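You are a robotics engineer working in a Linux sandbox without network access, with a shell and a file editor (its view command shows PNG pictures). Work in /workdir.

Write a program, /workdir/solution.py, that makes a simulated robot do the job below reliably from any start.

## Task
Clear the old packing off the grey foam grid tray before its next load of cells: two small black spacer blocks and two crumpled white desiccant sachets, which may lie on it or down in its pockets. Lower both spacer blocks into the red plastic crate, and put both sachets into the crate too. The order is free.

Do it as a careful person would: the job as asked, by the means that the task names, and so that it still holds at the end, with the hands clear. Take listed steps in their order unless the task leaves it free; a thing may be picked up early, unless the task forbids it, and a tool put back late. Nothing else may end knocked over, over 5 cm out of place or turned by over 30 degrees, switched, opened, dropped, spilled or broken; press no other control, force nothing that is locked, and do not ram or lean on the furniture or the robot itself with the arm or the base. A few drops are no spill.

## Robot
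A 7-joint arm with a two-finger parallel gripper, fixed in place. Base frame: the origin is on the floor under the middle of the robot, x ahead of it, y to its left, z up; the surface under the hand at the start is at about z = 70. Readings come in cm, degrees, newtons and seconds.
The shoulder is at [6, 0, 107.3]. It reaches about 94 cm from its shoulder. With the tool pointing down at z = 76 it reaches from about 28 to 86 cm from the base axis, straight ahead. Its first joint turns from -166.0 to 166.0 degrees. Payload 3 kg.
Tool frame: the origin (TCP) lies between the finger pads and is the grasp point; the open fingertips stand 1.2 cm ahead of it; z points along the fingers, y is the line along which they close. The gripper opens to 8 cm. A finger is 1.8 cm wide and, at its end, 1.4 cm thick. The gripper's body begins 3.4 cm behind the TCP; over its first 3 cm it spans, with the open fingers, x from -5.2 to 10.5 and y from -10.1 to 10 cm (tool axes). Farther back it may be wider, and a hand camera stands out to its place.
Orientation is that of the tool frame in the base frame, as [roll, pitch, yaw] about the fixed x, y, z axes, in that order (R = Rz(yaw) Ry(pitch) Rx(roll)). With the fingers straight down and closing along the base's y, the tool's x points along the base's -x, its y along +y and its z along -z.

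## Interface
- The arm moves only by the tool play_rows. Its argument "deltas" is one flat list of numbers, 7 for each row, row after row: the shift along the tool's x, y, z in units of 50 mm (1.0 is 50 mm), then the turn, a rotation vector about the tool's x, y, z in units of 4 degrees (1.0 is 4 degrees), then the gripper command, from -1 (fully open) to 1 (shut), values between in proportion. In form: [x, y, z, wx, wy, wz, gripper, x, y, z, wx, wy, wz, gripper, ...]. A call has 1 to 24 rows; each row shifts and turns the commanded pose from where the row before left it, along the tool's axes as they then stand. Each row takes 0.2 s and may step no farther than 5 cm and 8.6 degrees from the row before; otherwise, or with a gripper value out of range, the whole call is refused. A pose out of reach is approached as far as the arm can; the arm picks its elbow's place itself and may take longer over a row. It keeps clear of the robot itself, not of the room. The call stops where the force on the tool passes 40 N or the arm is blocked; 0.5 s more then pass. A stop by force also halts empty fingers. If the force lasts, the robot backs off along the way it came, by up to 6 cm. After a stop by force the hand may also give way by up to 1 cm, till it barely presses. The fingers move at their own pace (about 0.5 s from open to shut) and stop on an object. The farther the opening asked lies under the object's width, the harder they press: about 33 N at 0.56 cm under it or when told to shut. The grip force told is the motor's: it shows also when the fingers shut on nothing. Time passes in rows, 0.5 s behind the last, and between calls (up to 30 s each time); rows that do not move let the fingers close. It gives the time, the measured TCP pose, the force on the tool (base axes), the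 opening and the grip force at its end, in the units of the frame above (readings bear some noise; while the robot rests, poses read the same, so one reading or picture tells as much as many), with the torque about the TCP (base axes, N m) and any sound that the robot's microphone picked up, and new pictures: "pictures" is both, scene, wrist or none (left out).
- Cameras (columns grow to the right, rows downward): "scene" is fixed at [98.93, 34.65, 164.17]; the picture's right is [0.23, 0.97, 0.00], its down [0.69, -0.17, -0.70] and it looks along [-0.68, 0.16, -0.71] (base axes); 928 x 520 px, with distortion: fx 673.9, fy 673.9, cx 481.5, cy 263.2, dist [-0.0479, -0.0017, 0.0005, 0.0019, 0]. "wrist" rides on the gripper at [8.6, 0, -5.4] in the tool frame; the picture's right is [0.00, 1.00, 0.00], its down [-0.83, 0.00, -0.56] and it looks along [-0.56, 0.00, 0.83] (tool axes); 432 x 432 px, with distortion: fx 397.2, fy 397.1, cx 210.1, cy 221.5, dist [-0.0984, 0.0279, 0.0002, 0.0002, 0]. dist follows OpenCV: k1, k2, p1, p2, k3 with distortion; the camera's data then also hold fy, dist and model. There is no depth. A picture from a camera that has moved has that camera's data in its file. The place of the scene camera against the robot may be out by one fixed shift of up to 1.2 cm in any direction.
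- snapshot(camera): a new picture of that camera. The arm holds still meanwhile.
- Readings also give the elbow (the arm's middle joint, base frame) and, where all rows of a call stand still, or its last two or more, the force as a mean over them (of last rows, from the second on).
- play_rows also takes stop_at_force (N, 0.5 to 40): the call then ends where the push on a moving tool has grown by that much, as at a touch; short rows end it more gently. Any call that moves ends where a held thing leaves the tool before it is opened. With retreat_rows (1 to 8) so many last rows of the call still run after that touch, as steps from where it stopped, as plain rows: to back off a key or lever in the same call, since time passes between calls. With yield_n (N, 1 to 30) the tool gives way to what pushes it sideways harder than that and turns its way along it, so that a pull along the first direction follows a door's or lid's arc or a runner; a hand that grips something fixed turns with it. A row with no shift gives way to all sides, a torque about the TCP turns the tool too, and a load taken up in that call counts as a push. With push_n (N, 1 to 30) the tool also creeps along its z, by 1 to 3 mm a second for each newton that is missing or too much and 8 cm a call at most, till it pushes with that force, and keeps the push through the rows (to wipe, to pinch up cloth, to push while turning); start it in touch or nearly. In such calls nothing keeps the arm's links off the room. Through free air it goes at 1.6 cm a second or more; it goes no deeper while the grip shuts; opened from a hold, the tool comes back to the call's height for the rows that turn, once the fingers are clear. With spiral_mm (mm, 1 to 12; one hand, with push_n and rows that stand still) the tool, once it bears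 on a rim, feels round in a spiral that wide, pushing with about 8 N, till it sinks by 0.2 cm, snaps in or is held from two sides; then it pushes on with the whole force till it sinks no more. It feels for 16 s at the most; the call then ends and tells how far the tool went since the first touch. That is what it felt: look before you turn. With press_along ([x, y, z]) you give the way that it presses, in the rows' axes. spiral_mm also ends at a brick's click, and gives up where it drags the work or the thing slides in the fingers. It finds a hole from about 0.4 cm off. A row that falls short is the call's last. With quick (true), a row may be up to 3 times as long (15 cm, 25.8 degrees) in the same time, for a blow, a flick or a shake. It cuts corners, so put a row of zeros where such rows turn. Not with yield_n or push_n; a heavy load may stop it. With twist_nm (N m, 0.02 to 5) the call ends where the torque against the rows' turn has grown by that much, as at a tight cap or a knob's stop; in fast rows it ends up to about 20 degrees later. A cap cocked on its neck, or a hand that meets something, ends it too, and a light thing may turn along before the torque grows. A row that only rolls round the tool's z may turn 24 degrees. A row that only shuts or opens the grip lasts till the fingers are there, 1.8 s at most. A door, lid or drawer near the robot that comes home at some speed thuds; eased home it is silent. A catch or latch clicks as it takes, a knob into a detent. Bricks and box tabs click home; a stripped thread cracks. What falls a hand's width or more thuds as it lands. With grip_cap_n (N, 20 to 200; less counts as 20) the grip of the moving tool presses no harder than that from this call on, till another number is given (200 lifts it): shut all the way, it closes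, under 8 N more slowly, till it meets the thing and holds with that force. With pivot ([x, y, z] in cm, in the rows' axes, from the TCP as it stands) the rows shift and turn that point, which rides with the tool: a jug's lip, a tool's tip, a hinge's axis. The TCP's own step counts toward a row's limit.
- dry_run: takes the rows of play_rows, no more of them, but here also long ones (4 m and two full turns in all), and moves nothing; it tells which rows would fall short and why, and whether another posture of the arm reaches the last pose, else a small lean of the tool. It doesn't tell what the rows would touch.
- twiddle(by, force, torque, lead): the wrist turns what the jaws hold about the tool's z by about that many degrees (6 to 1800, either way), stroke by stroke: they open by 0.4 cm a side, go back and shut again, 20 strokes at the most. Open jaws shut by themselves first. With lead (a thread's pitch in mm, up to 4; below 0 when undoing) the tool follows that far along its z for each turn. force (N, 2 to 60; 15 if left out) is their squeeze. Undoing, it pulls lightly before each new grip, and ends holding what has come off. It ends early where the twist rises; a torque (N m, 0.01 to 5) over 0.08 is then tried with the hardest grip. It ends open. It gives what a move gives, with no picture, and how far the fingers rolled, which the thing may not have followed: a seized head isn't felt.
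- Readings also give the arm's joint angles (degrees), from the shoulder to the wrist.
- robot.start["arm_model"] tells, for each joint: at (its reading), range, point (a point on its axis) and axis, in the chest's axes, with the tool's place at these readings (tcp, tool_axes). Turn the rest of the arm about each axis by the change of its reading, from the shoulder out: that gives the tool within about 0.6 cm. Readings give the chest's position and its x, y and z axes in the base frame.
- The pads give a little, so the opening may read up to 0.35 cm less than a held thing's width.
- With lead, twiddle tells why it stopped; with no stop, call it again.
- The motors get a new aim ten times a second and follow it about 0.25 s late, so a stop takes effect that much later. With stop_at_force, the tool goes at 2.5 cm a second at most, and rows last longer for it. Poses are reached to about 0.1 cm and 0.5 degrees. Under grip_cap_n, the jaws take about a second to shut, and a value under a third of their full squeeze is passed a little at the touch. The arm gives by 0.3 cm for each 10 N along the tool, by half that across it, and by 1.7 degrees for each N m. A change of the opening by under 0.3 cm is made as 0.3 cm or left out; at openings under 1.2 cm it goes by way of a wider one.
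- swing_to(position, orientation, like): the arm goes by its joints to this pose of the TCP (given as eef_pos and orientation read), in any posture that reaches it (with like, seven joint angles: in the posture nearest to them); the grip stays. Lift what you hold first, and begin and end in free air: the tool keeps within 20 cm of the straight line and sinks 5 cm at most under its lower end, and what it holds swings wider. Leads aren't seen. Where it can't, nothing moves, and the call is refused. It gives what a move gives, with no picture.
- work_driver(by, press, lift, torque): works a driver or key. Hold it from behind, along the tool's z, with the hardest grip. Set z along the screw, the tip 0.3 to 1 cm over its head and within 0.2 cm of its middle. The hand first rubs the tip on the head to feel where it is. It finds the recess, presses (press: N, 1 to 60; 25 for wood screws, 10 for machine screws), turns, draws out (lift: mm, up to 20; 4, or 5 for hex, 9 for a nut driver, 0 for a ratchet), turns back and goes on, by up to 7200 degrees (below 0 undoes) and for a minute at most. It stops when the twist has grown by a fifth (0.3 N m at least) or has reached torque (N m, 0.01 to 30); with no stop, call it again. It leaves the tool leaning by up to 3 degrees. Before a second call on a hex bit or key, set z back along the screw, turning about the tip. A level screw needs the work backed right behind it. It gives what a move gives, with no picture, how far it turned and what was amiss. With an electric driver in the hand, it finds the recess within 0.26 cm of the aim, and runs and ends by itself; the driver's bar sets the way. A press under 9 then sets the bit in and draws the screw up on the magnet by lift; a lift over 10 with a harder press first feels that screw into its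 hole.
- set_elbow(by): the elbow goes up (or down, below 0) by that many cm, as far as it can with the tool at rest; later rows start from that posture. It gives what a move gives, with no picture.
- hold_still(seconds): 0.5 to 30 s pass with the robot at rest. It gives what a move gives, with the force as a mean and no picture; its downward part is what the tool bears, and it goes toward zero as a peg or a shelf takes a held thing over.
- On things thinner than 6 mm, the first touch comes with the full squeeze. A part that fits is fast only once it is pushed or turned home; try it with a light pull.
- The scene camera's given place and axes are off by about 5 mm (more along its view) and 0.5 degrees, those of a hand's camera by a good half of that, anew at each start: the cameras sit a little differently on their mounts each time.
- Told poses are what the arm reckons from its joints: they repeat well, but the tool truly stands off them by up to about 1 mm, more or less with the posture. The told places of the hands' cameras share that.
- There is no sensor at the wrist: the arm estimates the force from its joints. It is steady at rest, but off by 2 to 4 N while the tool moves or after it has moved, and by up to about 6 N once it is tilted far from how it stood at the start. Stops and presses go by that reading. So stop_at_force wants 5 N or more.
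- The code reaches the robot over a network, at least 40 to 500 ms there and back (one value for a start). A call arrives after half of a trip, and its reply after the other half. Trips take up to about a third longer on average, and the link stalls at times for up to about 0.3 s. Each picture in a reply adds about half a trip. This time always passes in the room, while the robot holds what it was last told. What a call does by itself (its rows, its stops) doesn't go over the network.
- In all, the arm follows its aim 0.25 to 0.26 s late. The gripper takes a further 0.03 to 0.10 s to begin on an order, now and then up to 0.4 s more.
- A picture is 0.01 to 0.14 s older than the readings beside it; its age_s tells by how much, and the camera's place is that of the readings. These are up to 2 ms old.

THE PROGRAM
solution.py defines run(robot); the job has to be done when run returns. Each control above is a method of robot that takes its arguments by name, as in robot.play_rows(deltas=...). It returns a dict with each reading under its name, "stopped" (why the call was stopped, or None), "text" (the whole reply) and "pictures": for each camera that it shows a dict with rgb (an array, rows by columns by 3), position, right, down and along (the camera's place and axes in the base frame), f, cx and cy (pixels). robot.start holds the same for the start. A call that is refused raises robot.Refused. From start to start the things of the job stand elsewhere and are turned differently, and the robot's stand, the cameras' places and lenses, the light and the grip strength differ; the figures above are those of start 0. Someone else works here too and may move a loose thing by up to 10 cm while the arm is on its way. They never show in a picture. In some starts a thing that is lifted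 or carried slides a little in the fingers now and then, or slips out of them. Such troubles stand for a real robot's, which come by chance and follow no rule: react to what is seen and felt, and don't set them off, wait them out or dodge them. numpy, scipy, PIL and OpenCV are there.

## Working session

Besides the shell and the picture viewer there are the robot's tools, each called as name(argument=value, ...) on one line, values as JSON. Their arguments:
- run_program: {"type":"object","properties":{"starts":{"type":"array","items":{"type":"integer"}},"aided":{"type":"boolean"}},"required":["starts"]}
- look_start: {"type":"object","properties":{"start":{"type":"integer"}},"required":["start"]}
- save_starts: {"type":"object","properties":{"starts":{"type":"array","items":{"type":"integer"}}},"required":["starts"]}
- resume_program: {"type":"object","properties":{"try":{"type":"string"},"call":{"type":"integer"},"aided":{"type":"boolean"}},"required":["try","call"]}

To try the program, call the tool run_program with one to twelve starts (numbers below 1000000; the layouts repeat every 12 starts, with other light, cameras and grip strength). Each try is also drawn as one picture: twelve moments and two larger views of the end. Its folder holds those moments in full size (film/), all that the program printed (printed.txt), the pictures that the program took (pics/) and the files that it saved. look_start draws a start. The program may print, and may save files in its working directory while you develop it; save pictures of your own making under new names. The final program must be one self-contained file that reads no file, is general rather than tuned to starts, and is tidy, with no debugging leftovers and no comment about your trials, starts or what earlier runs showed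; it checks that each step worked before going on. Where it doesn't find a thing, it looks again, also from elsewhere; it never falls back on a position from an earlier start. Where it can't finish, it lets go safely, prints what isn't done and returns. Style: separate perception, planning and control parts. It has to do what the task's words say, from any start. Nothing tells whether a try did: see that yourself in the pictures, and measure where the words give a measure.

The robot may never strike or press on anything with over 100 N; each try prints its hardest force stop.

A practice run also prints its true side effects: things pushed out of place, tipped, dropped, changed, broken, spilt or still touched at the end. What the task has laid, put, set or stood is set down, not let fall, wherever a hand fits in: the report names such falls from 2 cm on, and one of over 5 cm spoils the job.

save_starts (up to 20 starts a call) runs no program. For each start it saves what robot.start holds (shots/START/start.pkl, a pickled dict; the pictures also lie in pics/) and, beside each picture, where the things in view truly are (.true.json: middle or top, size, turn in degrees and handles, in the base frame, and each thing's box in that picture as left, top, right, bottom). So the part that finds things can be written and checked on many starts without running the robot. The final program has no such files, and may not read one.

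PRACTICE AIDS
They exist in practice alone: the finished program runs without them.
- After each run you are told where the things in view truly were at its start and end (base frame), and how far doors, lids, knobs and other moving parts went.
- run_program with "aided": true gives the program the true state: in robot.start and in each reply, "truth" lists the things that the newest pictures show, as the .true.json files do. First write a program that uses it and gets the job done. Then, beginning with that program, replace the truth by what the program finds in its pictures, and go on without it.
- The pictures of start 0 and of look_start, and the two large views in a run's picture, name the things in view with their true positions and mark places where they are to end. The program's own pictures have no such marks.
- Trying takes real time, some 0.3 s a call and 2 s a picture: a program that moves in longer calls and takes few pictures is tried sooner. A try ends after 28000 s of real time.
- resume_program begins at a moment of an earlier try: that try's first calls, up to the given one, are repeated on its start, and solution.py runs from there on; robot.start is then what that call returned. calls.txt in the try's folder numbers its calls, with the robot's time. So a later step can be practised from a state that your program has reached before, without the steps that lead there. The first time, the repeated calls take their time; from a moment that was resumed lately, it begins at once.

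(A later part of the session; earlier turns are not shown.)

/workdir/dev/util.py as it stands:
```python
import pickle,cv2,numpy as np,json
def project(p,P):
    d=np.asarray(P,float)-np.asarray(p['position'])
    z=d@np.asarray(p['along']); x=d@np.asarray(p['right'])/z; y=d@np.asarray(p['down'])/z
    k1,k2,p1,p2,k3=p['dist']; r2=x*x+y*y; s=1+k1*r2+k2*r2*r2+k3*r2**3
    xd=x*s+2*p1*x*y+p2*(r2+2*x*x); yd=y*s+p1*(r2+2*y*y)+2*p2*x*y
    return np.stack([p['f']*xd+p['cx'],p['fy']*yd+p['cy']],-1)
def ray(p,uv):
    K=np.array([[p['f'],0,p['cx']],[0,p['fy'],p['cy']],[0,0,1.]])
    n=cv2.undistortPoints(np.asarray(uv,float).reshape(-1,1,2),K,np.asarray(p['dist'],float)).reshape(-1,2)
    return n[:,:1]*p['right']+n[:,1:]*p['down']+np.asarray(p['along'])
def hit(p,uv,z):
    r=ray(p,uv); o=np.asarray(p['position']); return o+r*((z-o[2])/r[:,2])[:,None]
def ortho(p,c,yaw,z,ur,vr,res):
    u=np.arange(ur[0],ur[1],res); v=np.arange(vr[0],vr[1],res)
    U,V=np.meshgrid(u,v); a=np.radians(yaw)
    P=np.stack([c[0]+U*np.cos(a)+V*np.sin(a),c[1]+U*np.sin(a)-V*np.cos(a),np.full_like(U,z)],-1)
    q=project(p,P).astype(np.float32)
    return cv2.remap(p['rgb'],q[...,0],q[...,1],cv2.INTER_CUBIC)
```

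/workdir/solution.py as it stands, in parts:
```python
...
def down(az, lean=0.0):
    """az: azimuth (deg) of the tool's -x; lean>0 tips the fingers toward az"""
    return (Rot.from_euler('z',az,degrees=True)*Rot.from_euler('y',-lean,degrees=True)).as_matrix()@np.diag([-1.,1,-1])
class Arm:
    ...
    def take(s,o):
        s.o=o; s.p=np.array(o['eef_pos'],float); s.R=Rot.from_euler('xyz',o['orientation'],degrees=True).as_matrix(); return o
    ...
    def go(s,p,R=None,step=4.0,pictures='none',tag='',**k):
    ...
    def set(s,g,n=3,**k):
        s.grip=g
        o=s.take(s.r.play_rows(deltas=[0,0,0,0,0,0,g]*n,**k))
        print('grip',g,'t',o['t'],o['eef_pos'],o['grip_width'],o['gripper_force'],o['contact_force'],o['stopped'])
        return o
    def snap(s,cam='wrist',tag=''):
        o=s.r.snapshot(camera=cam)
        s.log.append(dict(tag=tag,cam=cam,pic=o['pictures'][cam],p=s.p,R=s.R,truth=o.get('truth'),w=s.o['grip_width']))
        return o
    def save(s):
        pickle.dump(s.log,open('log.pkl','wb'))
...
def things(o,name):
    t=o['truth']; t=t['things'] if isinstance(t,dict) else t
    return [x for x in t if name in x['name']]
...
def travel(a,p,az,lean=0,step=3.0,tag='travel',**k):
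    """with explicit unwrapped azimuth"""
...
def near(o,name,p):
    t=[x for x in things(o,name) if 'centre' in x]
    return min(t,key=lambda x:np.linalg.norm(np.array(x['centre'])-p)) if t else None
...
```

```bash
cd /workdir; grep -E '^PROBE' runs/004_start6/printed.txt | cut -c1-260 | head -5; ls runs/004_start6/pics | grep scene.png
```

```text
PROBE 3.0 t 11.6 go [60.28 12.65 76.  ] err [ 0.14 -0.01  3.81] 0.14 F [-2.2, -1.5, 0.9] w 2.99 0.0 q [42.8, 32.8, -27.7, 123.2, 29.6, 30.4, 37.7] stopped in row 10: the arm was blocked; the commanded pose is now the measured one
PROBE 3.5 t 17.8 go [60.28 12.65 76.  ] err [ 0.07 -0.02  3.79] 0.14 F [-0.3, -1.2, 0.6] w 3.5 0.0 q [42.5, 32.6, -27.4, 123.4, 29.2, 30.3, 38.0] stopped in row 10: the arm was blocked; the commanded pose is now the measured one
PROBE 3.8 t 24.5 go [60.28 12.65 76.  ] err [0.11 0.03 3.8 ] 0.17 F [-0.7, -1.3, 0.8] w 3.8 0.1 q [42.1, 32.6, -27.1, 123.3, 28.8, 30.3, 38.3] stopped in row 10: the arm was blocked; the commanded pose is now the measured one
PROBE 4.1 t 30.6 go [60.28 12.65 76.  ] err [0.17 0.02 3.51] 0.14 F [-1.9, -1.7, -1.4] w 4.09 0.0 q [41.5, 32.8, -26.4, 123.2, 28.8, 29.8, 38.3] stopped in row 11: the arm was blocked (forearm on something outside); the commanded pose is now the measured one
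PROBE 4.4 t 36.5 go [60.28 12.65 76.  ] err [ 0.01 -0.    3.57] 0.17 F [-1.2, 0.1, 0.0] w 4.39 0.0 q [41.2, 32.5, -26.1, 123.5, 28.4, 29.6, 38.5] stopped in row 10: the arm was blocked; the commanded pose is now the measured one
000_scene.png
015_scene.png
043_scene.png
```

```bash
cd /workdir; python3 - <<'E'
import cv2,glob,numpy as np
fs=sorted(glob.glob('runs/004_start6/pics/*scene.png'))
im=cv2.imread(fs[1])[150:520,250:750]
cv2.imwrite('dev/o.png',cv2.resize(im,None,fx=2,fy=2,interpolation=cv2.INTER_CUBIC))
E
```

```text
(no output)
```

View /workdir/dev/o.png

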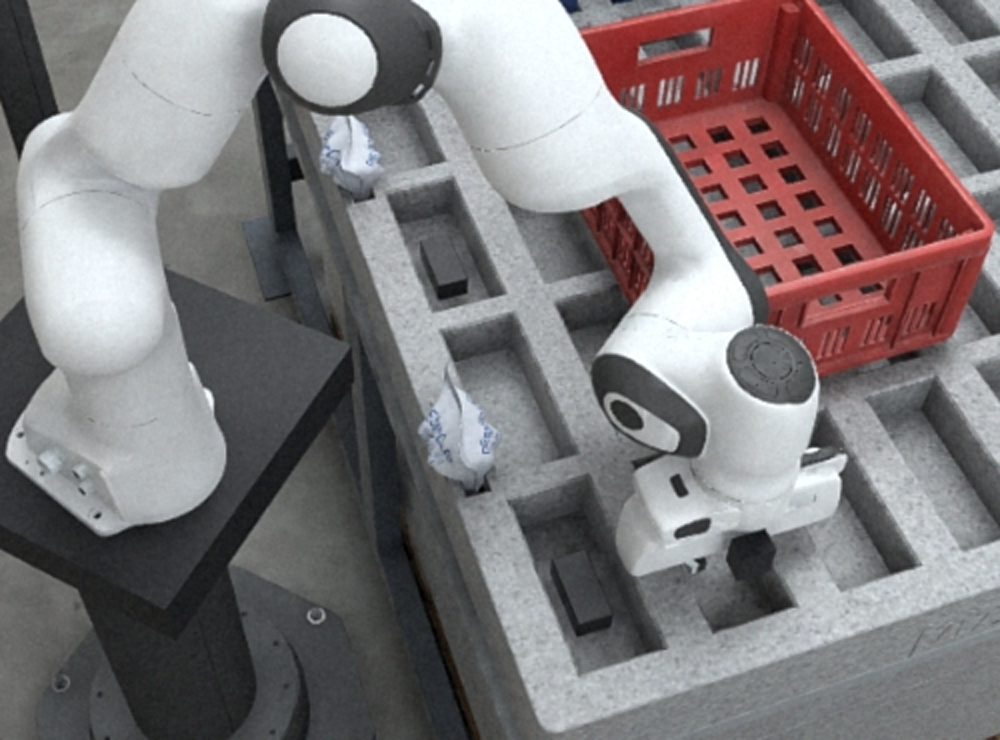

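```bash
cd /workdir; cat dev/lib2.txt > solution.py; cat >> solution.py <<'E'
def g(w): return 1-w/4
def run(robot):
    a=Arm(robot); a.az=0; a.lean=0
    S=things(robot.start,'sachet'); B=things(robot.start,'block'); C=[x for x in things(robot.start,'crate') if 'top' in x][0]
    yaw=B[0]['yaw']
    c=np.array(C['top']); u=np.array([np.cos(np.radians(yaw)),np.sin(np.radians(yaw)),0]); v=np.array([-u[1],u[0],0])
    S.sort(key=lambda x:np.dot(x['centre'],v)); B.sort(key=lambda x:np.dot(x['centre'],v))
    b=np.array(B[0]['centre']); 
    e=b-v*6.3
    travel(a,[e[0],e[1],110],yaw-90)
    travel(a,[e[0],e[1],84],yaw-90)
    for w in (2.0,2.6,3.0,3.4,3.8,4.1,4.4,4.7,5.0,5.3):
        a.set(g(w),3); a.go([e[0],e[1],82],down(yaw-90))
        o=a.go([e[0],e[1],76.0],down(yaw-90),step=0.3,stop_at_force=7,tag=f'PROBE {w}')
        if w in (3.8,): a.snap(); a.snap('scene')
        a.go([e[0],e[1],83],down(yaw-90))
    o=a.snap(); t=near(o,'block',b); print(t); b=np.array(t['centre'])
    for w in (4.1,4.4):
        a.set(g(w),3); a.go([b[0],b[1],82],down(yaw-90))
        o=a.snap(); t=near(o,'block',b); print(t)
        o=a.go([b[0],b[1],76.9],down(yaw-90),step=0.3,stop_at_force=10,tag=f'PROBE blk {w}')
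        a.set(1,3); a.snap()
        p=a.p.copy()
        a.go(p+[0,0,0.6]); o=a.snap(); print(near(o,'block',b))
        a.go(p+[0,0,0.6]+v*2); a.go(p+v*2); a.set(g(w),3)
        a.go(p+[0,0,6]+v*2); o=a.snap(); t=near(o,'block',b); print(t); b=np.array(t['centre'])
    # side views of the hand
    a.go([b[0],b[1],112],down(yaw-90)); a.set(-1)
    sc=robot.start['pictures']['scene']; P=np.array(sc['position'])+np.array(sc['along'])*60
    print(P); 
    azc=np.degrees(np.arctan2(sc['along'][1],sc['along'][0])); print(azc)
    a.save()
E
```

```text
(no output)
```

run_program(starts=[6], aided=true)

```text
start 6: the program ran to its end; ended at 110 s after 73 calls; force stops 2, the hardest at 40 N; side effects: none; picture: runs/005_start6/film.png
truly, at the start (base frame, cm): spacer block middle [20.6, 34.8, 75.7], turned 45.0 degrees; reject crate top [49.0, 49.0, 81.3], turned 135.0 degrees; spacer block middle [50.1, 5.3, 75.7], turned 45.0 degrees; desiccant sachet middle [34.3, 11.9, 82.2], turned 45.0 degrees; desiccant sachet middle [6.0, 39.9, 82.9], turned 45.0 degrees
truly, at the end (base frame, cm): spacer block middle [20.6, 34.8, 75.7], turned 45.0 degrees; spacer block middle [50.1, 5.3, 75.7], turned 45.0 degrees; desiccant sachet middle [34.2, 12.0, 82.2], turned 45.0 degrees; desiccant sachet middle [5.9, 39.9, 82.9], turned 45.0 degrees
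07  0.02  0.03] 0.17 F [0.2, -1.2, 0.9] w 0.0 17.8 q [43.0, 20.1, -27.8, 147.4, 32.1, 17.3, 30.8] None
 t 89.0 go [48.71  6.69 78.5 ] err [ 0.05 -0.02  0.02] 0.17 F [-1.3, -1.3, 2.5] w 0.0 18.6 q [41.7, 21.3, -26.4, 146.7, 33.4, 17.0, 29.6] None
grip -0.02499999999999991 t 90.5 [48.76, 6.67, 78.57] 4.07 0.1 [-2.4, -1.5, 5.3] None
 t 91.6 go [48.71  6.69 84.5 ] err [-0.01  0.04 -0.07] 0.14 F [-0.2, -1.6, -0.7] w 4.12 0.1 q [51.8, 10.1, -40.0, 149.8, 16.0, 23.5, 42.5] None
{'name': 'spacer block', 'centre': [50.1, 5.3, 75.7], 'size': [3.5, 7.0, 2.7], 'yaw': 45.0, 'tilt': 0, 'foot_top_z': [74.4, 77.1]}
grip -0.10000000000000009 t 93.3 [48.71, 6.72, 84.46] 4.42 0.1 [1.1, -1.2, 0.2] None
 t 94.2 go [50.1  5.3 82. ] err [ 0.05 -0.09 -0.04] 0.57 F [-0.5, -0.8, 0.1] w 4.42 0.0 q [44.5, 16.4, -33.4, 146.5, 26.7, 21.6, 32.2] None
{'name': 'spacer block', 'centre': [50.1, 5.3, 75.7], 'size': [3.5, 7.0, 2.7], 'yaw': 45.0, 'tilt': 0, 'foot_top_z': [74.4, 77.1]}
PROBE blk 4.4 t 98.0 go [50.1  5.3 76.9] err [0.05 0.02 1.94] 0.33 F [-0.5, -0.5, 0.1] w 4.39 0.1 q [39.7, 21.9, -26.8, 144.9, 33.6, 18.0, 27.4] stopped in row 13: the force on the tool changed by as much as was asked; the commanded pose now lies on the row's line, as far along as the tool got
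grip 1 t 99.7 [50.1, 5.32, 78.85] 0.0 20.1 [0.6, -1.5, -0.1] None
 t 101.0 go [50.1   5.32 79.45] err [-0.02 -0.01  0.02] 0.0 F [-1.6, -1.1, -0.6] w 0.0 20.5 q [41.2, 20.8, -28.6, 145.2, 31.5, 19.3, 29.1] None
{'name': 'spacer block', 'centre': [50.1, 5.3, 75.7], 'size': [3.5, 7.0, 2.7], 'yaw': 45.0, 'tilt': 0, 'foot_top_z': [74.4, 77.1]}
 t 102.3 go [48.69  6.73 79.45] err [0.04 0.04 0.02] 0.1 F [0.1, -1.9, 1.5] w 0.0 20.3 q [43.4, 19.6, -28.4, 147.3, 31.3, 18.0, 31.3] None
 t 103.3 go [48.69  6.73 78.85] err [ 0.03 -0.02  0.02] 0.1 F [1.0, -0.4, 1.4] w 0.0 20.7 q [42.1, 20.7, -27.0, 146.9, 32.8, 17.4, 30.0] None
grip -0.10000000000000009 t 105.0 [48.71, 6.72, 78.88] 4.28 0.0 [0.4, -0.3, 1.3] None
 t 106.2 go [48.69  6.73 84.85] err [-0.07  0.03 -0.07] 0.2 F [-0.7, -1.0, 0.1] w 4.39 0.0 q [52.1, 9.2, -40.5, 150.0, 14.8, 23.9, 43.6] None
{'name': 'spacer block', 'centre': [50.1, 5.3, 75.7], 'size': [3.5, 7.0, 2.7], 'yaw': 45.0, 'tilt': 0, 'foot_top_z': [74.4, 77.1]}
 t 108.6 go [ 50.1   5.3 112. ] err [-0.05 -0.13 -0.02] 0.25 F [-0.6, -1.1, 0.4] w 4.39 0.0 q [48.1, -25.5, -36.5, 132.1, -16.0, 69.6, 65.2] None
grip -1 t 110.2 [50.06, 5.21, 111.96] 7.98 0.0 [-0.8, -1.5, 0.9] None
[ 48.766 -18.018 147.154]
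116.96571443287013
```

```bash
cd /workdir; grep -E '^(PROBE|TOUCH|DRAG|grip 1|\{)' runs/005_start6/printed.txt | sed "s/ q \[[^]]*\]//" | cut -c1-150
```

```text
PROBE 2.0 t 14.2 go [54.55  0.85 76.  ] err [0.11 0.01 0.62] 0.2 F [-1.3, -0.6, 1.2] w 2.0 0.0 stopped in row 21: the force on the tool passed its lim
PROBE 2.6 t 22.8 go [54.55  0.85 76.  ] err [ 0.08 -0.04  0.53] 0.22 F [-0.7, 0.7, 2.7] w 2.55 0.0 stopped in row 21: the force on the tool passed its
PROBE 3.0 t 30.5 go [54.55  0.85 76.  ] err [ 0.09 -0.03  1.7 ] 0.28 F [-0.9, -0.9, 1.1] w 2.99 0.0 stopped in row 17: the force on the tool changed b
PROBE 3.4 t 37.8 go [54.55  0.85 76.  ] err [ 0.07 -0.03  2.03] 0.24 F [-1.4, -1.8, 3.0] w 3.31 0.1 stopped in row 16: the force on the tool changed b
PROBE 3.8 t 44.8 go [54.55  0.85 76.  ] err [0.04 0.02 2.39] 0.2 F [-1.2, -1.7, 2.9] w 3.77 0.0 stopped in row 14: the force on the tool changed by as
PROBE 4.1 t 52.5 go [54.55  0.85 76.  ] err [ 0.09 -0.04  2.6 ] 0.24 F [-0.7, -1.2, -0.2] w 4.07 0.0 stopped in row 14: the force on the tool changed 
PROBE 4.4 t 59.1 go [54.55  0.85 76.  ] err [ 0.04 -0.01  2.89] 0.22 F [-0.8, 0.1, 1.8] w 4.37 0.0 stopped in row 13: the force on the tool changed by
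PROBE 4.7 t 65.8 go [54.55  0.85 76.  ] err [0.1  0.   3.07] 0.24 F [-2.6, -1.4, 2.4] w 4.67 0.1 stopped in row 13: the force on the tool changed by a
PROBE 5.0 t 70.8 go [54.55  0.85 76.  ] err [0.02 0.03 5.03] 0.24 F [-1.9, -1.4, 0.5] w 4.99 0.1 stopped in row 5: the force on the tool changed by as
PROBE 5.3 t 76.0 go [54.55  0.85 76.  ] err [ 0.03 -0.02  5.22] 0.3 F [-1.0, -0.9, -0.2] w 5.29 0.1 stopped in row 5: the force on the tool changed by
{'name': 'spacer block', 'centre': [50.1, 5.3, 75.7], 'size': [3.5, 7.0, 2.7], 'yaw': 45.0, 'tilt': 0, 'foot_top_z': [74.4, 77.1]}
{'name': 'spacer block', 'centre': [50.1, 5.3, 75.7], 'size': [3.5, 7.0, 2.7], 'yaw': 45.0, 'tilt': 0, 'foot_top_z': [74.4, 77.1]}
PROBE blk 4.1 t 83.7 go [50.1  5.3 76.9] err [ 0.02 -0.02  1.59] 0.32 F [-2.0, -1.5, 0.8] w 4.07 0.2 stopped in row 14: the force on the tool changed 
grip 1 t 85.4 [50.12, 5.28, 78.5] 0.0 18.3 [-1.2, -1.1, 0.0] None
{'name': 'spacer block', 'centre': [50.1, 5.3, 75.7], 'size': [3.5, 7.0, 2.7], 'yaw': 45.0, 'tilt': 0, 'foot_top_z': [74.4, 77.1]}
{'name': 'spacer block', 'centre': [50.1, 5.3, 75.7], 'size': [3.5, 7.0, 2.7], 'yaw': 45.0, 'tilt': 0, 'foot_top_z': [74.4, 77.1]}
{'name': 'spacer block', 'centre': [50.1, 5.3, 75.7], 'size': [3.5, 7.0, 2.7], 'yaw': 45.0, 'tilt': 0, 'foot_top_z': [74.4, 77.1]}
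PROBE blk 4.4 t 98.0 go [50.1  5.3 76.9] err [0.05 0.02 1.94] 0.33 F [-0.5, -0.5, 0.1] w 4.39 0.1 stopped in row 13: the force on the tool changed by 
grip 1 t 99.7 [50.1, 5.32, 78.85] 0.0 20.1 [0.6, -1.5, -0.1] None
{'name': 'spacer block', 'centre': [50.1, 5.3, 75.7], 'size': [3.5, 7.0, 2.7], 'yaw': 45.0, 'tilt': 0, 'foot_top_z': [74.4, 77.1]}
{'name': 'spacer block', 'centre': [50.1, 5.3, 75.7], 'size': [3.5, 7.0, 2.7], 'yaw': 45.0, 'tilt': 0, 'foot_top_z': [74.4, 77.1]}
```

```bash
cd /workdir; cat dev/lib2.txt > solution.py; cat >> solution.py <<'E'
def g(w): return 1-w/4
def run(robot):
    a=Arm(robot); a.az=0; a.lean=0
    S=things(robot.start,'sachet'); B=things(robot.start,'block'); C=[x for x in things(robot.start,'crate') if 'top' in x][0]
    yaw=B[0]['yaw']
    c=np.array(C['top']); u=np.array([np.cos(np.radians(yaw)),np.sin(np.radians(yaw)),0]); v=np.array([-u[1],u[0],0])
    S.sort(key=lambda x:np.dot(x['centre'],v)); B.sort(key=lambda x:np.dot(x['centre'],v))
    sc=robot.start['pictures']['scene']; P=np.array(sc['position'])+np.array(sc['along'])*55
    al=np.array(sc['along']); print(P)
    R=np.stack([np.array(sc['right']),-al,np.cross(sc['right'],-al)],1); print(R)
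    R=Rot.from_matrix(R).as_matrix()
    p0,R0=a.p.copy(),a.R.copy()
    a.go(P,R); a.snap('scene',tag='side')
    a.go(p0,R0)
    b=np.array(B[0]['centre']); 
    travel(a,[b[0],b[1],104],yaw)
    q=list(a.o['joint angles'])
    for dq in (25,-50,25):
        q[2]+=dq; q[0]-=dq
        try:
            o=a.take(robot.swing_to(position=list(map(float,a.p)),orientation=a.o['orientation'],like=q)); print('SWING',np.round(q,1),o['t'],o['joint angles'],o['eef_pos'],o['orientation'],o['stopped'])
        except robot.Refused as e: print('REFUSED',e)
    o=a.take(robot.set_elbow(by=20)); print('ELBOW',o['t'],o['joint angles'],o['eef_pos'],o['stopped'])
    a.set(1,3)
    travel(a,[b[0],b[1],82],yaw)
    for depth,d in ((0.2,-3),(0.4,3),(0.6,-3),(0.4,3)):
        o=a.snap(); t=near(o,'block',b); print(t); b=np.array(t['centre'])
        a.go([b[0],b[1],79],down(yaw))
        o=a.go([b[0],b[1],77.8],down(yaw),step=0.1,stop_at_force=6,tag='TOUCH')
        z=a.p[2]
        o=a.go([b[0],b[1],z-depth],down(yaw),step=0.1,tag='PRESS')
        o=a.go(a.p+v*d,down(yaw),step=0.5,tag='DRAG')
        a.go(a.p+[0,0,4],down(yaw))
    o=a.snap(); t=near(o,'block',b); print(t); b=np.array(t['centre'])
    a.set(-1)
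    for k,(t,dz) in enumerate(zip(S,(2.2,2.2))):
        s=np.array(t['centre']); top=t['foot_top_z'][1]
        travel(a,[*a.p[:2],104],a.az)
        travel(a,[s[0],s[1],104],yaw+90)
        a.go([s[0],s[1],top+3]); a.go([s[0],s[1],top-dz],step=1,stop_at_force=7,tag='DOWN')
        for w in (6,5,4,3,2,0): a.set(g(w),2)
        o=a.snap(); print(near(o,'sachet',s))
        a.go(a.p+[0,0,10]); o=a.snap(); print(near(o,'sachet',a.p))
        a.go(a.p+u*(6.5,11)[k]+v*(3,0)[k]+[0,0,(0,6)[k]]); a.set(-1,4); o=a.snap(); print(near(o,'sachet',a.p))
        a.go([*a.p[:2],110]);  o=a.snap(); print(near(o,'sachet',a.p)); a.snap('scene')
    a.save()
E
```

```text
(no output)
```

run_program(starts=[10], aided=true)

```text
start 10: the program ran to its end; ended at 100 s after 74 calls; force stops 3, the hardest at 40 N; side effects: sachet was dropped, not set down; desiccant sachet was let fall 13 cm into its place; picture: runs/006_start10/film.png
truly, at the start (base frame, cm): spacer block middle [29.6, 36.0, 75.7], turned 45.0 degrees; reject crate top [58.0, 50.2, 81.3], turned 135.0 degrees; spacer block middle [59.1, 6.5, 75.7], turned 45.0 degrees; desiccant sachet middle [43.3, 13.1, 82.2], turned 45.0 degrees; desiccant sachet middle [14.9, 41.1, 82.9], turned 45.0 degrees
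truly, at the end (base frame, cm): spacer block middle [29.5, 36.0, 75.7], turned 45.0 degrees; reject crate top [57.8, 50.3, 81.3], turned 135.0 degrees; desiccant sachet middle [14.6, 41.4, 82.9], turned 46.0 degrees; battery cell middle [0.1, 65.6, 84.7], turned 45.0 degrees; battery cell middle [8.9, 74.3, 84.7], turned 45.0 degrees; reject crate middle [57.8, 50.3, 88.6], turned 135.0 degrees; battery cell middle [17.7, 83.2, 84.7], turned 45.0 degrees
, 77.9], 'size': [7.5, 11.4, 8.6], 'yaw': 55.0, 'tilt': 51, 'foot_top_z': [72.3, 83.6]}
 t 76.7 go [ 45.75  19.94 110.  ] err [ 0.06 -0.08 -0.01] 0.1 F [0.5, 0.3, -0.8] w 8.01 0.1 q [48.4, -20.3, -19.9, 134.6, -7.9, 64.9, -102.1] None
{'name': 'desiccant sachet', 'centre': [45.8, 21.5, 77.9], 'size': [7.5, 11.4, 8.6], 'yaw': 55.0, 'tilt': 51, 'foot_top_z': [72.3, 83.6]}
travel t 78.1 go [ 45.81  19.86 104.  ] err [-0.04 -0.08  0.13] 0.37 F [1.1, 0.8, 0.5] w 8.01 0.0 q [48.1, -16.9, -21.0, 140.6, -6.9, 55.3, -103.2] None
travel t 81.3 go [ 14.9  41.1 104. ] err [-0.13  0.11 -0.14] 0.17 F [1.7, -0.6, -1.3] w 8.01 0.0 q [67.4, -19.9, 10.3, 144.5, 4.2, 55.3, -60.2] None
 t 82.7 go [14.9 41.1 90.9] err [ 0.12 -0.05  0.01] 0.14 F [1.2, 0.1, 1.0] w 8.01 0.1 q [65.8, -4.9, 12.1, 152.1, 2.0, 32.9, -58.8] None
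DOWN t 85.4 go [14.9 41.1 85.7] err [-0.01 -0.07  0.01] 0.1 F [0.4, -0.3, 0.2] w 8.01 0.1 q [65.2, 3.8, 12.3, 152.7, -1.8, 23.7, -55.9] None
grip -0.5 t 86.6 [14.9, 41.02, 85.71] 6.01 0.0 [0.4, -0.3, 0.2] None
grip -0.25 t 87.6 [14.89, 41.02, 85.71] 4.99 0.1 [0.4, -0.4, 0.2] None
grip 0.0 t 88.8 [14.91, 41.03, 85.71] 4.0 0.3 [0.3, 0.0, 0.5] None
grip 0.25 t 90.2 [14.9, 41.04, 85.77] 3.04 1.4 [1.3, 0.2, 1.4] None
grip 0.5 t 92.0 [14.89, 41.07, 85.93] 1.89 1.0 [1.7, 1.0, 2.0] stopped in row 2: the held thing left the tool; the commanded pose is now the measured one
grip 1.0 t 93.6 [14.86, 41.14, 86.05] 0.0 16.7 [1.0, 1.8, 3.0] None
{'name': 'desiccant sachet', 'centre': [14.4, 41.4, 82.2], 'size': [7.1, 11.4, 10.0], 'yaw': 46.0, 'tilt': 2, 'foot_top_z': [77.0, 87.5]}
 t 95.0 go [14.86 41.14 96.05] err [ 0.02 -0.07 -0.22] 0.14 F [1.7, 0.0, -2.6] w 0.0 16.6 q [65.1, -12.0, 13.0, 150.3, 4.1, 41.5, -59.8] None
{'name': 'desiccant sachet', 'centre': [14.5, 41.4, 82.9], 'size': [7.1, 11.4, 10.0], 'yaw': 46.0, 'tilt': 0, 'foot_top_z': [77.9, 87.9]}
 t 96.7 go [ 22.66  48.85 101.83] err [ 0.07  0.07 -0.08] 0.22 F [-0.5, 0.7, -0.9] w 0.0 16.3 q [60.9, -1.5, 10.2, 128.6, 0.4, 53.2, -63.8] None
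grip -1 t 98.5 [22.66, 48.95, 101.77] 7.99 0.1 [0.4, 0.3, 0.1] None
{'name': 'desiccant sachet', 'centre': [14.6, 41.4, 82.9], 'size': [7.1, 11.4, 10.0], 'yaw': 46.0, 'tilt': 0, 'foot_top_z': [77.9, 87.9]}
 t 99.8 go [ 22.66  48.95 110.  ] err [ 0.01 -0.02  0.04] 0.0 F [0.3, 0.2, -1.9] w 7.99 0.0 q [60.2, -6.5, 10.6, 121.5, 1.4, 65.1, -64.4] None
{'name': 'desiccant sachet', 'centre': [14.6, 41.4, 82.9], 'size': [7.1, 11.4, 10.0], 'yaw': 46.0, 'tilt': 0, 'foot_top_z': [77.9, 87.9]}
```

```bash
cd /workdir; grep -E '^(SWING|REF|ELBOW|PRESS|TOUCH|DRAG|DOWN|grip|\{)' runs/006_start10/printed.txt | sed "s/ q \[[^]]*\]//; s/'name': //; s/'size': \[[^]]*\], //g" | cut -c1-190
cat > dev/o2.py <<'E'
import sys; sys.path.insert(0,'dev')
from util import *
L=pickle.load(open('runs/006_start10/log.pkl','rb'))
e=L[0]; p=e['pic']
X,Z=np.meshgrid(np.arange(-16,18,0.04),np.arange(-26,4,0.04))
P=e['p']+X[...,None]*e['R'][:,0]+Z[...,None]*e['R'][:,2]
q=project(p,P).astype(np.float32)
im=cv2.remap(p['rgb'],q[...,0],q[...,1],cv2.INTER_CUBIC)[:,:,::-1].copy()
for x in range(-16,18,2):
    for z in range(-26,4,2):
        cv2.circle(im,(int((x+16)/.04),int((z+26)/.04)),3 if x==0 or z==0 else 1,(0,255,0),-1)
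s=cv2.resize(L[-1]['pic']['rgb'][:,:,::-1],None,fx=1,fy=1)
pad=np.zeros((im.shape[0],928,3),np.uint8); pad[:520]=s
cv2.imwrite('dev/o.png',np.hstack([im,pad]))
E
python3 dev/o2.py
```

```text
SWING [  6.5   0.    0.5 123.2  -0.2  56.7 -38.1] 10.9 [31.6, -0.1, -24.4, 123.3, -0.2, 56.6, -38.0] [59.31, 6.62, 104.12] [-179.8, 0.0, -134.8] None
SWING [ 56.5   0.  -49.5 123.2  -0.2  56.7 -38.1] 12.4 [31.6, -0.1, -24.4, 123.3, -0.2, 56.6, -38.0] [59.31, 6.62, 104.12] [-179.8, 0.0, -134.8] None
SWING [ 31.5   0.  -24.5 123.2  -0.2  56.7 -38.1] 13.2 [31.6, -0.1, -24.4, 123.3, -0.2, 56.6, -38.0] [59.31, 6.62, 104.12] [-179.8, 0.0, -134.8] None
ELBOW 14.3 [31.6, -0.1, -24.4, 123.3, -0.2, 56.6, -38.0] [59.31, 6.62, 104.12] None
grip 1 t 15.9 [59.31, 6.62, 104.12] 0.0 18.7 [0.4, -0.3, -0.7] None
{'spacer block', 'centre': [59.1, 6.5, 75.7], 'yaw': 45.0, 'tilt': 0, 'foot_top_z': [74.4, 77.1]}
TOUCH t 22.3 go [59.1  6.5 77.8] err [-0.04  0.01  0.41] 0.28 F [0.1, 1.0, 2.5] w 0.0 19.0 stopped in row 12: the force on the tool changed by as much as was asked; the commanded pose now li
PRESS t 23.5 go [59.1   6.5  78.01] err [ 0.01 -0.04  0.15] 0.37 F [-2.3, 1.2, 8.0] w 0.0 19.4 None
DRAG t 25.4 go [61.23  4.34 78.16] err [-0.48  0.43  0.03] 0.24 F [-1.3, -0.3, 1.3] w 0.0 0.2 stopped in row 7: the force on the tool passed its limit at 40 N (the readings are from after th
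{'spacer block', 'centre': [60.2, 5.7, 75.7], 'yaw': 45.0, 'tilt': 0, 'foot_top_z': [74.4, 77.1]}
TOUCH t 30.0 go [60.2  5.7 77.8] err [0.01 0.   0.44] 0.22 F [0.4, -0.1, 1.3] w 0.0 0.1 stopped in row 11: the force on the tool changed by as much as was asked; the commanded pose now lies 
PRESS t 31.6 go [60.2   5.7  77.84] err [ 0.01 -0.02  0.26] 0.3 F [-2.9, -1.0, 9.1] w 0.0 0.0 None
DRAG t 33.6 go [58.09  7.8  78.1 ] err [ 0.07 -0.    0.02] 0.32 F [1.3, -2.4, 7.4] w 0.0 0.1 None
{'spacer block', 'centre': [59.0, 7.0, 75.7], 'yaw': 45.0, 'tilt': 0, 'foot_top_z': [74.4, 77.1]}
TOUCH t 38.6 go [59.   7.  77.8] err [-0.01  0.04  0.43] 0.14 F [0.0, 0.3, 0.7] w 0.0 0.3 stopped in row 13: the force on the tool changed by as much as was asked; the commanded pose now lie
PRESS t 40.8 go [59.    7.   77.63] err [0.01 0.   0.53] 0.1 F [-0.1, -0.4, 2.5] w 0.0 0.3 stopped in row 7: the force on the tool passed its limit at 40 N (the readings are from after the s
DRAG t 41.9 go [61.13  4.88 78.16] err [-1.8   1.83  0.07] 0.14 F [1.2, 1.5, -0.3] w 0.0 0.0 stopped in row 3: the force on the tool passed its limit at 40 N (the readings are from after the
{'spacer block', 'centre': [59.2, 7.0, 75.7], 'yaw': 45.0, 'tilt': 0, 'foot_top_z': [74.4, 77.1]}
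TOUCH t 46.7 go [59.2  7.  77.8] err [0.01 0.02 0.45] 0.41 F [1.6, 0.7, 0.5] w 0.0 0.3 stopped in row 12: the force on the tool changed by as much as was asked; the commanded pose now lies o
PRESS t 48.4 go [59.2   7.   77.85] err [ 0.02 -0.01  0.24] 0.14 F [-0.2, 0.4, 6.8] w 0.0 0.1 None
DRAG t 50.5 go [57.1   9.11 78.09] err [ 0.13 -0.1   0.03] 0.22 F [4.7, -1.8, 6.4] w 0.0 0.1 None
{'spacer block', 'centre': [57.4, 8.9, 75.7], 'yaw': 45.0, 'tilt': 0, 'foot_top_z': [74.4, 77.1]}
grip -1 t 53.2 [57.11, 9.12, 81.85] 8.01 0.0 [1.3, -0.2, -0.1] None
DOWN t 63.0 go [43.3 13.1 84.3] err [-0.02  0.01 -0.01] 0.14 F [1.8, -0.6, 0.9] w 8.01 0.1 None
grip -0.5 t 64.2 [43.28, 13.12, 84.28] 6.01 0.0 [1.7, -0.5, 0.9] None
grip -0.25 t 65.4 [43.28, 13.12, 84.28] 4.99 0.0 [1.8, -0.5, 0.9] None
grip 0.0 t 66.6 [43.29, 13.12, 84.31] 4.0 0.8 [2.1, -1.0, 1.1] None
grip 0.25 t 68.3 [43.28, 13.1, 84.39] 3.15 4.5 [1.8, -0.9, 2.3] None
grip 0.5 t 69.3 [43.34, 13.14, 84.43] 2.6 19.3 [1.8, -0.6, 3.2] None
grip 1.0 t 70.3 [43.32, 13.12, 84.42] 2.35 20.0 [1.9, 0.0, 3.7] None
{'desiccant sachet', 'centre': [43.0, 13.3, 82.0], 'yaw': 51.0, 'tilt': 2, 'foot_top_z': [77.6, 86.5]}
{'desiccant sachet', 'centre': [43.0, 13.4, 91.9], 'yaw': 51.0, 'tilt': 3, 'foot_top_z': [87.4, 96.5]}
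grip -1 t 75.1 [45.75, 19.94, 94.22] 8.01 0.1 [2.2, -0.6, -0.4] None
{'desiccant sachet', 'centre': [45.8, 21.5, 77.9], 'yaw': 55.0, 'tilt': 51, 'foot_top_z': [72.3, 83.6]}
{'desiccant sachet', 'centre': [45.8, 21.5, 77.9], 'yaw': 55.0, 'tilt': 51, 'foot_top_z': [72.3, 83.6]}
DOWN t 85.4 go [14.9 41.1 85.7] err [-0.01 -0.07  0.01] 0.1 F [0.4, -0.3, 0.2] w 8.01 0.1 None
grip -0.5 t 86.6 [14.9, 41.02, 85.71] 6.01 0.0 [0.4, -0.3, 0.2] None
grip -0.25 t 87.6 [14.89, 41.02, 85.71] 4.99 0.1 [0.4, -0.4, 0.2] None
grip 0.0 t 88.8 [14.91, 41.03, 85.71] 4.0 0.3 [0.3, 0.0, 0.5] None
grip 0.25 t 90.2 [14.9, 41.04, 85.77] 3.04 1.4 [1.3, 0.2, 1.4] None
grip 0.5 t 92.0 [14.89, 41.07, 85.93] 1.89 1.0 [1.7, 1.0, 2.0] stopped in row 2: the held thing left the tool; the commanded pose is now the measured one
grip 1.0 t 93.6 [14.86, 41.14, 86.05] 0.0 16.7 [1.0, 1.8, 3.0] None
{'desiccant sachet', 'centre': [14.4, 41.4, 82.2], 'yaw': 46.0, 'tilt': 2, 'foot_top_z': [77.0, 87.5]}
{'desiccant sachet', 'centre': [14.5, 41.4, 82.9], 'yaw': 46.0, 'tilt': 0, 'foot_top_z': [77.9, 87.9]}
grip -1 t 98.5 [22.66, 48.95, 101.77] 7.99 0.1 [0.4, 0.3, 0.1] None
{'desiccant sachet', 'centre': [14.6, 41.4, 82.9], 'yaw': 46.0, 'tilt': 0, 'foot_top_z': [77.9, 87.9]}
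{'desiccant sachet', 'centre': [14.6, 41.4, 82.9], 'yaw': 46.0, 'tilt': 0, 'foot_top_z': [77.9, 87.9]}
```

View /workdir/dev/o.png

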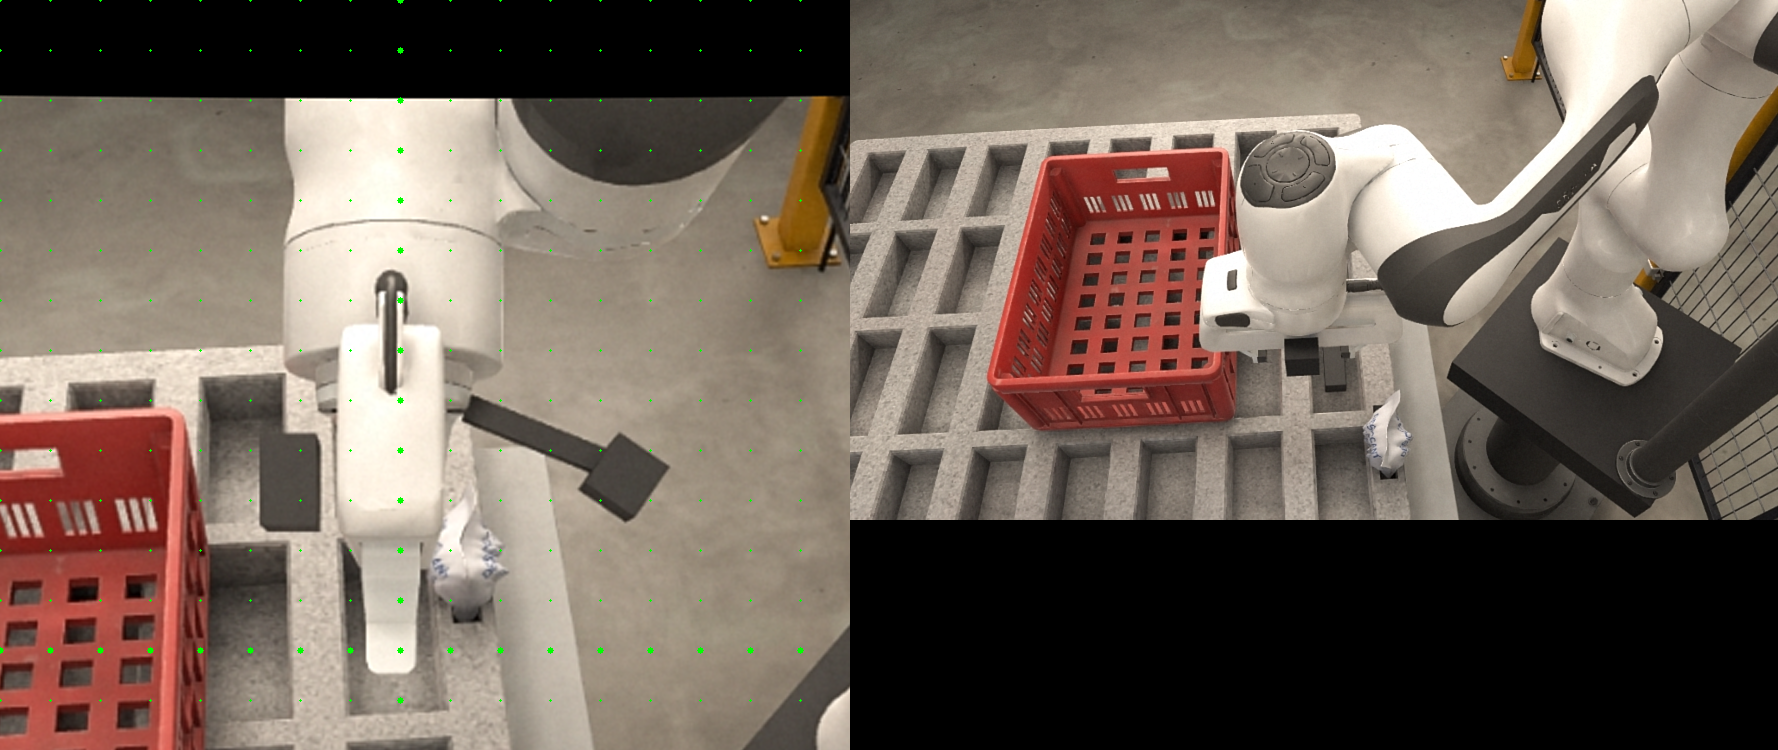

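```bash
cd /workdir; python3 - <<'E'
import cv2,glob,numpy as np
fs=sorted(glob.glob('runs/006_start10/pics/*wrist.png'))
print(fs[6:])
ims=[cv2.imread(f) for f in fs[6:10]]
cv2.imwrite('dev/o.png',np.hstack(ims))
E
cat runs/006_start10/calls.txt | sed -n 45,60p | cut -c1-120
```

```text
['runs/006_start10/pics/058_wrist.png', 'runs/006_start10/pics/060_wrist.png', 'runs/006_start10/pics/064_wrist.png', 'runs/006_start10/pics/066_wrist.png', 'runs/006_start10/pics/080_wrist.png', 'runs/006_start10/pics/083_wrist.png', 'runs/006_start10/pics/086_wrist.png', 'runs/006_start10/pics/088_wrist.png']
45 69.3 s play_rows
46 70.3 s play_rows
47 70.4 s snapshot
48 71.7 s play_rows
49 71.8 s snapshot
50 73.3 s play_rows
51 75.1 s play_rows
52 75.2 s snapshot
53 76.7 s play_rows
54 76.8 s snapshot
55 77.0 s snapshot
56 78.1 s play_rows
57 81.3 s play_rows
58 82.7 s play_rows
59 85.4 s play_rows
60 86.6 s play_rows
```

View /workdir/dev/o.png

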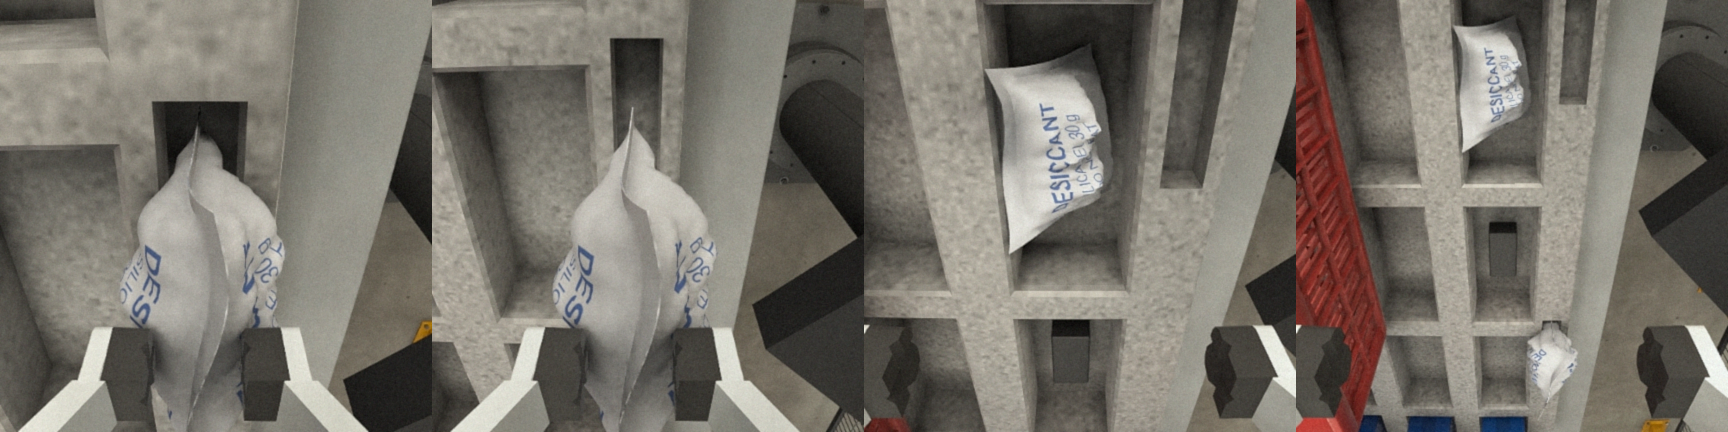

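```bash
cd /workdir; cat dev/lib2.txt > solution.py; cat >> solution.py <<'E'
def g(w): return 1-w/4
def run(robot):
    a=Arm(robot) if 'eef_pos' in robot.start else None
    if a is None:
        robot.start.update(robot.hold_still(seconds=0.5)); a=Arm(robot)
    a.az=135; a.lean=0
    yaw=45; u=np.array([np.cos(np.radians(yaw)),np.sin(np.radians(yaw)),0]); v=np.array([-u[1],u[0],0])
    pk=np.array([59.1,6.5,0])+v*20.85
    s=np.array([45.8,21.5,77.9])
    for name,az,w,z,du in (('cross8',135,8,81.45,0),('cross4.6',135,4.6,79.2,0),('long8',45,8,77,None),('cross3',135,3.0,77.9,0),('diag',75,8,78,None)):
        print('=====',name)
        travel(a,[pk[0],pk[1],100],135); o=a.snap(); t=near(o,'sachet',pk+[0,0,78]); print(t); s=np.array(t['centre'])
        p=pk+v*np.dot(s-pk,v)+u*(np.dot(s-pk,u) if du is None else du); p[2]=0
        a.set(g(w)); travel(a,p+[0,0,86],az)
        o=a.go(p+[0,0,z],step=0.3,stop_at_force=10,tag='DOWN'); o=a.snap(); print(near(o,'sachet',s))
        for ww in (6,4.5,3,2,1,0):
            if ww<w: a.set(g(ww),2)
        o=a.snap(); print(near(o,'sachet',s))
        a.go(a.p+[0,0,9],step=1.5,tag='LIFT'); o=a.snap(); print(near(o,'sachet',s))
        a.set(-1,4)
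    a.save()
E
```

```text
(no output)
```

resume_program(try="006_start10", call=53, aided=true)

```text
start 10: the program ran to its end; ended at 180 s after 76 calls; force stops 3, the hardest at 40 N; side effects: sachet was dropped, not set down; desiccant sachet was let fall 10 cm into its place; picture: runs/007_start10/film.png
truly, at the start (base frame, cm): spacer block middle [29.6, 36.0, 75.7], turned 45.0 degrees; reject crate top [58.0, 50.2, 81.3], turned 135.0 degrees; spacer block middle [59.1, 6.5, 75.7], turned 45.0 degrees; desiccant sachet middle [43.3, 13.1, 82.2], turned 45.0 degrees; desiccant sachet middle [14.9, 41.1, 82.9], turned 45.0 degrees
truly, at the end (base frame, cm): spacer block middle [29.5, 36.0, 75.7], turned 45.0 degrees; reject crate top [57.7, 50.5, 81.3], turned 135.0 degrees; desiccant sachet middle [44.7, 22.3, 77.9], turned 55.0 degrees; desiccant sachet middle [14.8, 41.4, 82.9], turned 45.0 degrees; reject crate middle [57.7, 50.5, 88.6], turned 135.0 degrees
.3] None
grip 0.75 t 154.0 [44.11, 21.45, 81.76] 1.03 0.0 [1.3, 0.1, 1.0] None
grip 1.0 t 155.2 [44.11, 21.45, 81.75] 0.0 16.6 [1.3, 0.1, 1.0] None
{'name': 'desiccant sachet', 'centre': [44.8, 22.1, 77.9], 'size': [7.5, 11.4, 8.6], 'yaw': 54.0, 'tilt': 51, 'foot_top_z': [72.3, 83.6]}
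LIFT t 157.2 go [44.11 21.45 90.75] err [0.04 0.01 0.02] 0.0 F [0.5, -1.7, -1.0] w 0.0 16.7 q [52.8, -2.2, -23.6, 149.0, -1.7, 33.1, -104.4] None
{'name': 'desiccant sachet', 'centre': [44.8, 22.1, 77.9], 'size': [7.5, 11.4, 8.6], 'yaw': 54.0, 'tilt': 51, 'foot_top_z': [72.3, 83.6]}
grip -1 t 159.2 [44.15, 21.47, 90.75] 8.01 0.1 [0.4, -1.8, -1.0] None
===== diag
travel t 160.6 go [ 44.36  21.24 100.  ] err [-0.02 -0.03 -0.02] 0.1 F [1.9, -0.6, -0.9] w 8.01 0.0 q [50.7, -14.2, -21.6, 144.6, -6.9, 48.9, -100.8] None
{'name': 'desiccant sachet', 'centre': [44.8, 22.1, 77.9], 'size': [7.5, 11.4, 8.6], 'yaw': 54.0, 'tilt': 51, 'foot_top_z': [72.3, 83.6]}
grip -1.0 t 162.0 [44.35, 21.22, 99.95] 8.01 0.0 [2.0, -0.6, -0.7] None
travel t 164.4 go [44.8 22.1 86. ] err [0.03 0.03 0.02] 0.3 F [0.9, 1.0, -0.8] w 8.01 0.0 q [48.3, 7.0, -17.8, 147.6, 5.1, 26.1, -48.8] None
DOWN t 169.0 go [44.8 22.1 78. ] err [0.14 0.07 2.91] 0.73 F [-0.8, 0.2, 2.7] w 7.99 0.1 q [48.2, 16.0, -16.0, 146.7, 13.7, 18.0, -55.3] stopped in row 20: the force on the tool changed by as much as was asked; the commanded pose now lies on the row's line, as far along as the tool got
{'name': 'desiccant sachet', 'centre': [44.6, 22.3, 77.9], 'size': [7.5, 11.4, 8.6], 'yaw': 63.0, 'tilt': 58, 'foot_top_z': [71.8, 84.1]}
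grip -0.5 t 170.3 [44.8, 22.2, 80.94] 6.01 0.4 [-0.1, 0.6, 0.7] None
grip -0.125 t 171.6 [44.79, 22.16, 80.93] 4.51 0.1 [-0.3, 1.4, 1.8] None
grip 0.25 t 172.8 [44.77, 22.12, 81.1] 3.01 0.1 [-2.6, -1.1, 7.7] None
grip 0.5 t 174.0 [44.83, 22.15, 81.02] 2.0 0.1 [-4.2, -2.1, 11.8] None
grip 0.75 t 175.2 [44.81, 22.15, 81.08] 1.01 0.4 [-0.5, -0.1, 2.5] None
grip 1.0 t 176.2 [44.74, 22.09, 80.91] 0.0 18.5 [-1.3, -0.8, 3.5] None
{'name': 'desiccant sachet', 'centre': [44.7, 22.2, 77.5], 'size': [7.5, 11.4, 8.6], 'yaw': 55.0, 'tilt': 51, 'foot_top_z': [71.9, 83.2]}
LIFT t 178.4 go [44.74 22.09 89.91] err [ 0.02  0.01 -0.05] 0.25 F [1.5, 0.9, -4.1] w 0.0 18.1 q [50.0, 0.5, -20.3, 147.7, 0.7, 31.6, -46.1] None
{'name': 'desiccant sachet', 'centre': [44.7, 22.3, 77.9], 'size': [7.5, 11.4, 8.6], 'yaw': 55.0, 'tilt': 51, 'foot_top_z': [72.3, 83.6]}
grip -1 t 180.4 [44.74, 22.14, 89.87] 7.96 0.1 [1.5, 1.0, -4.1] None
```

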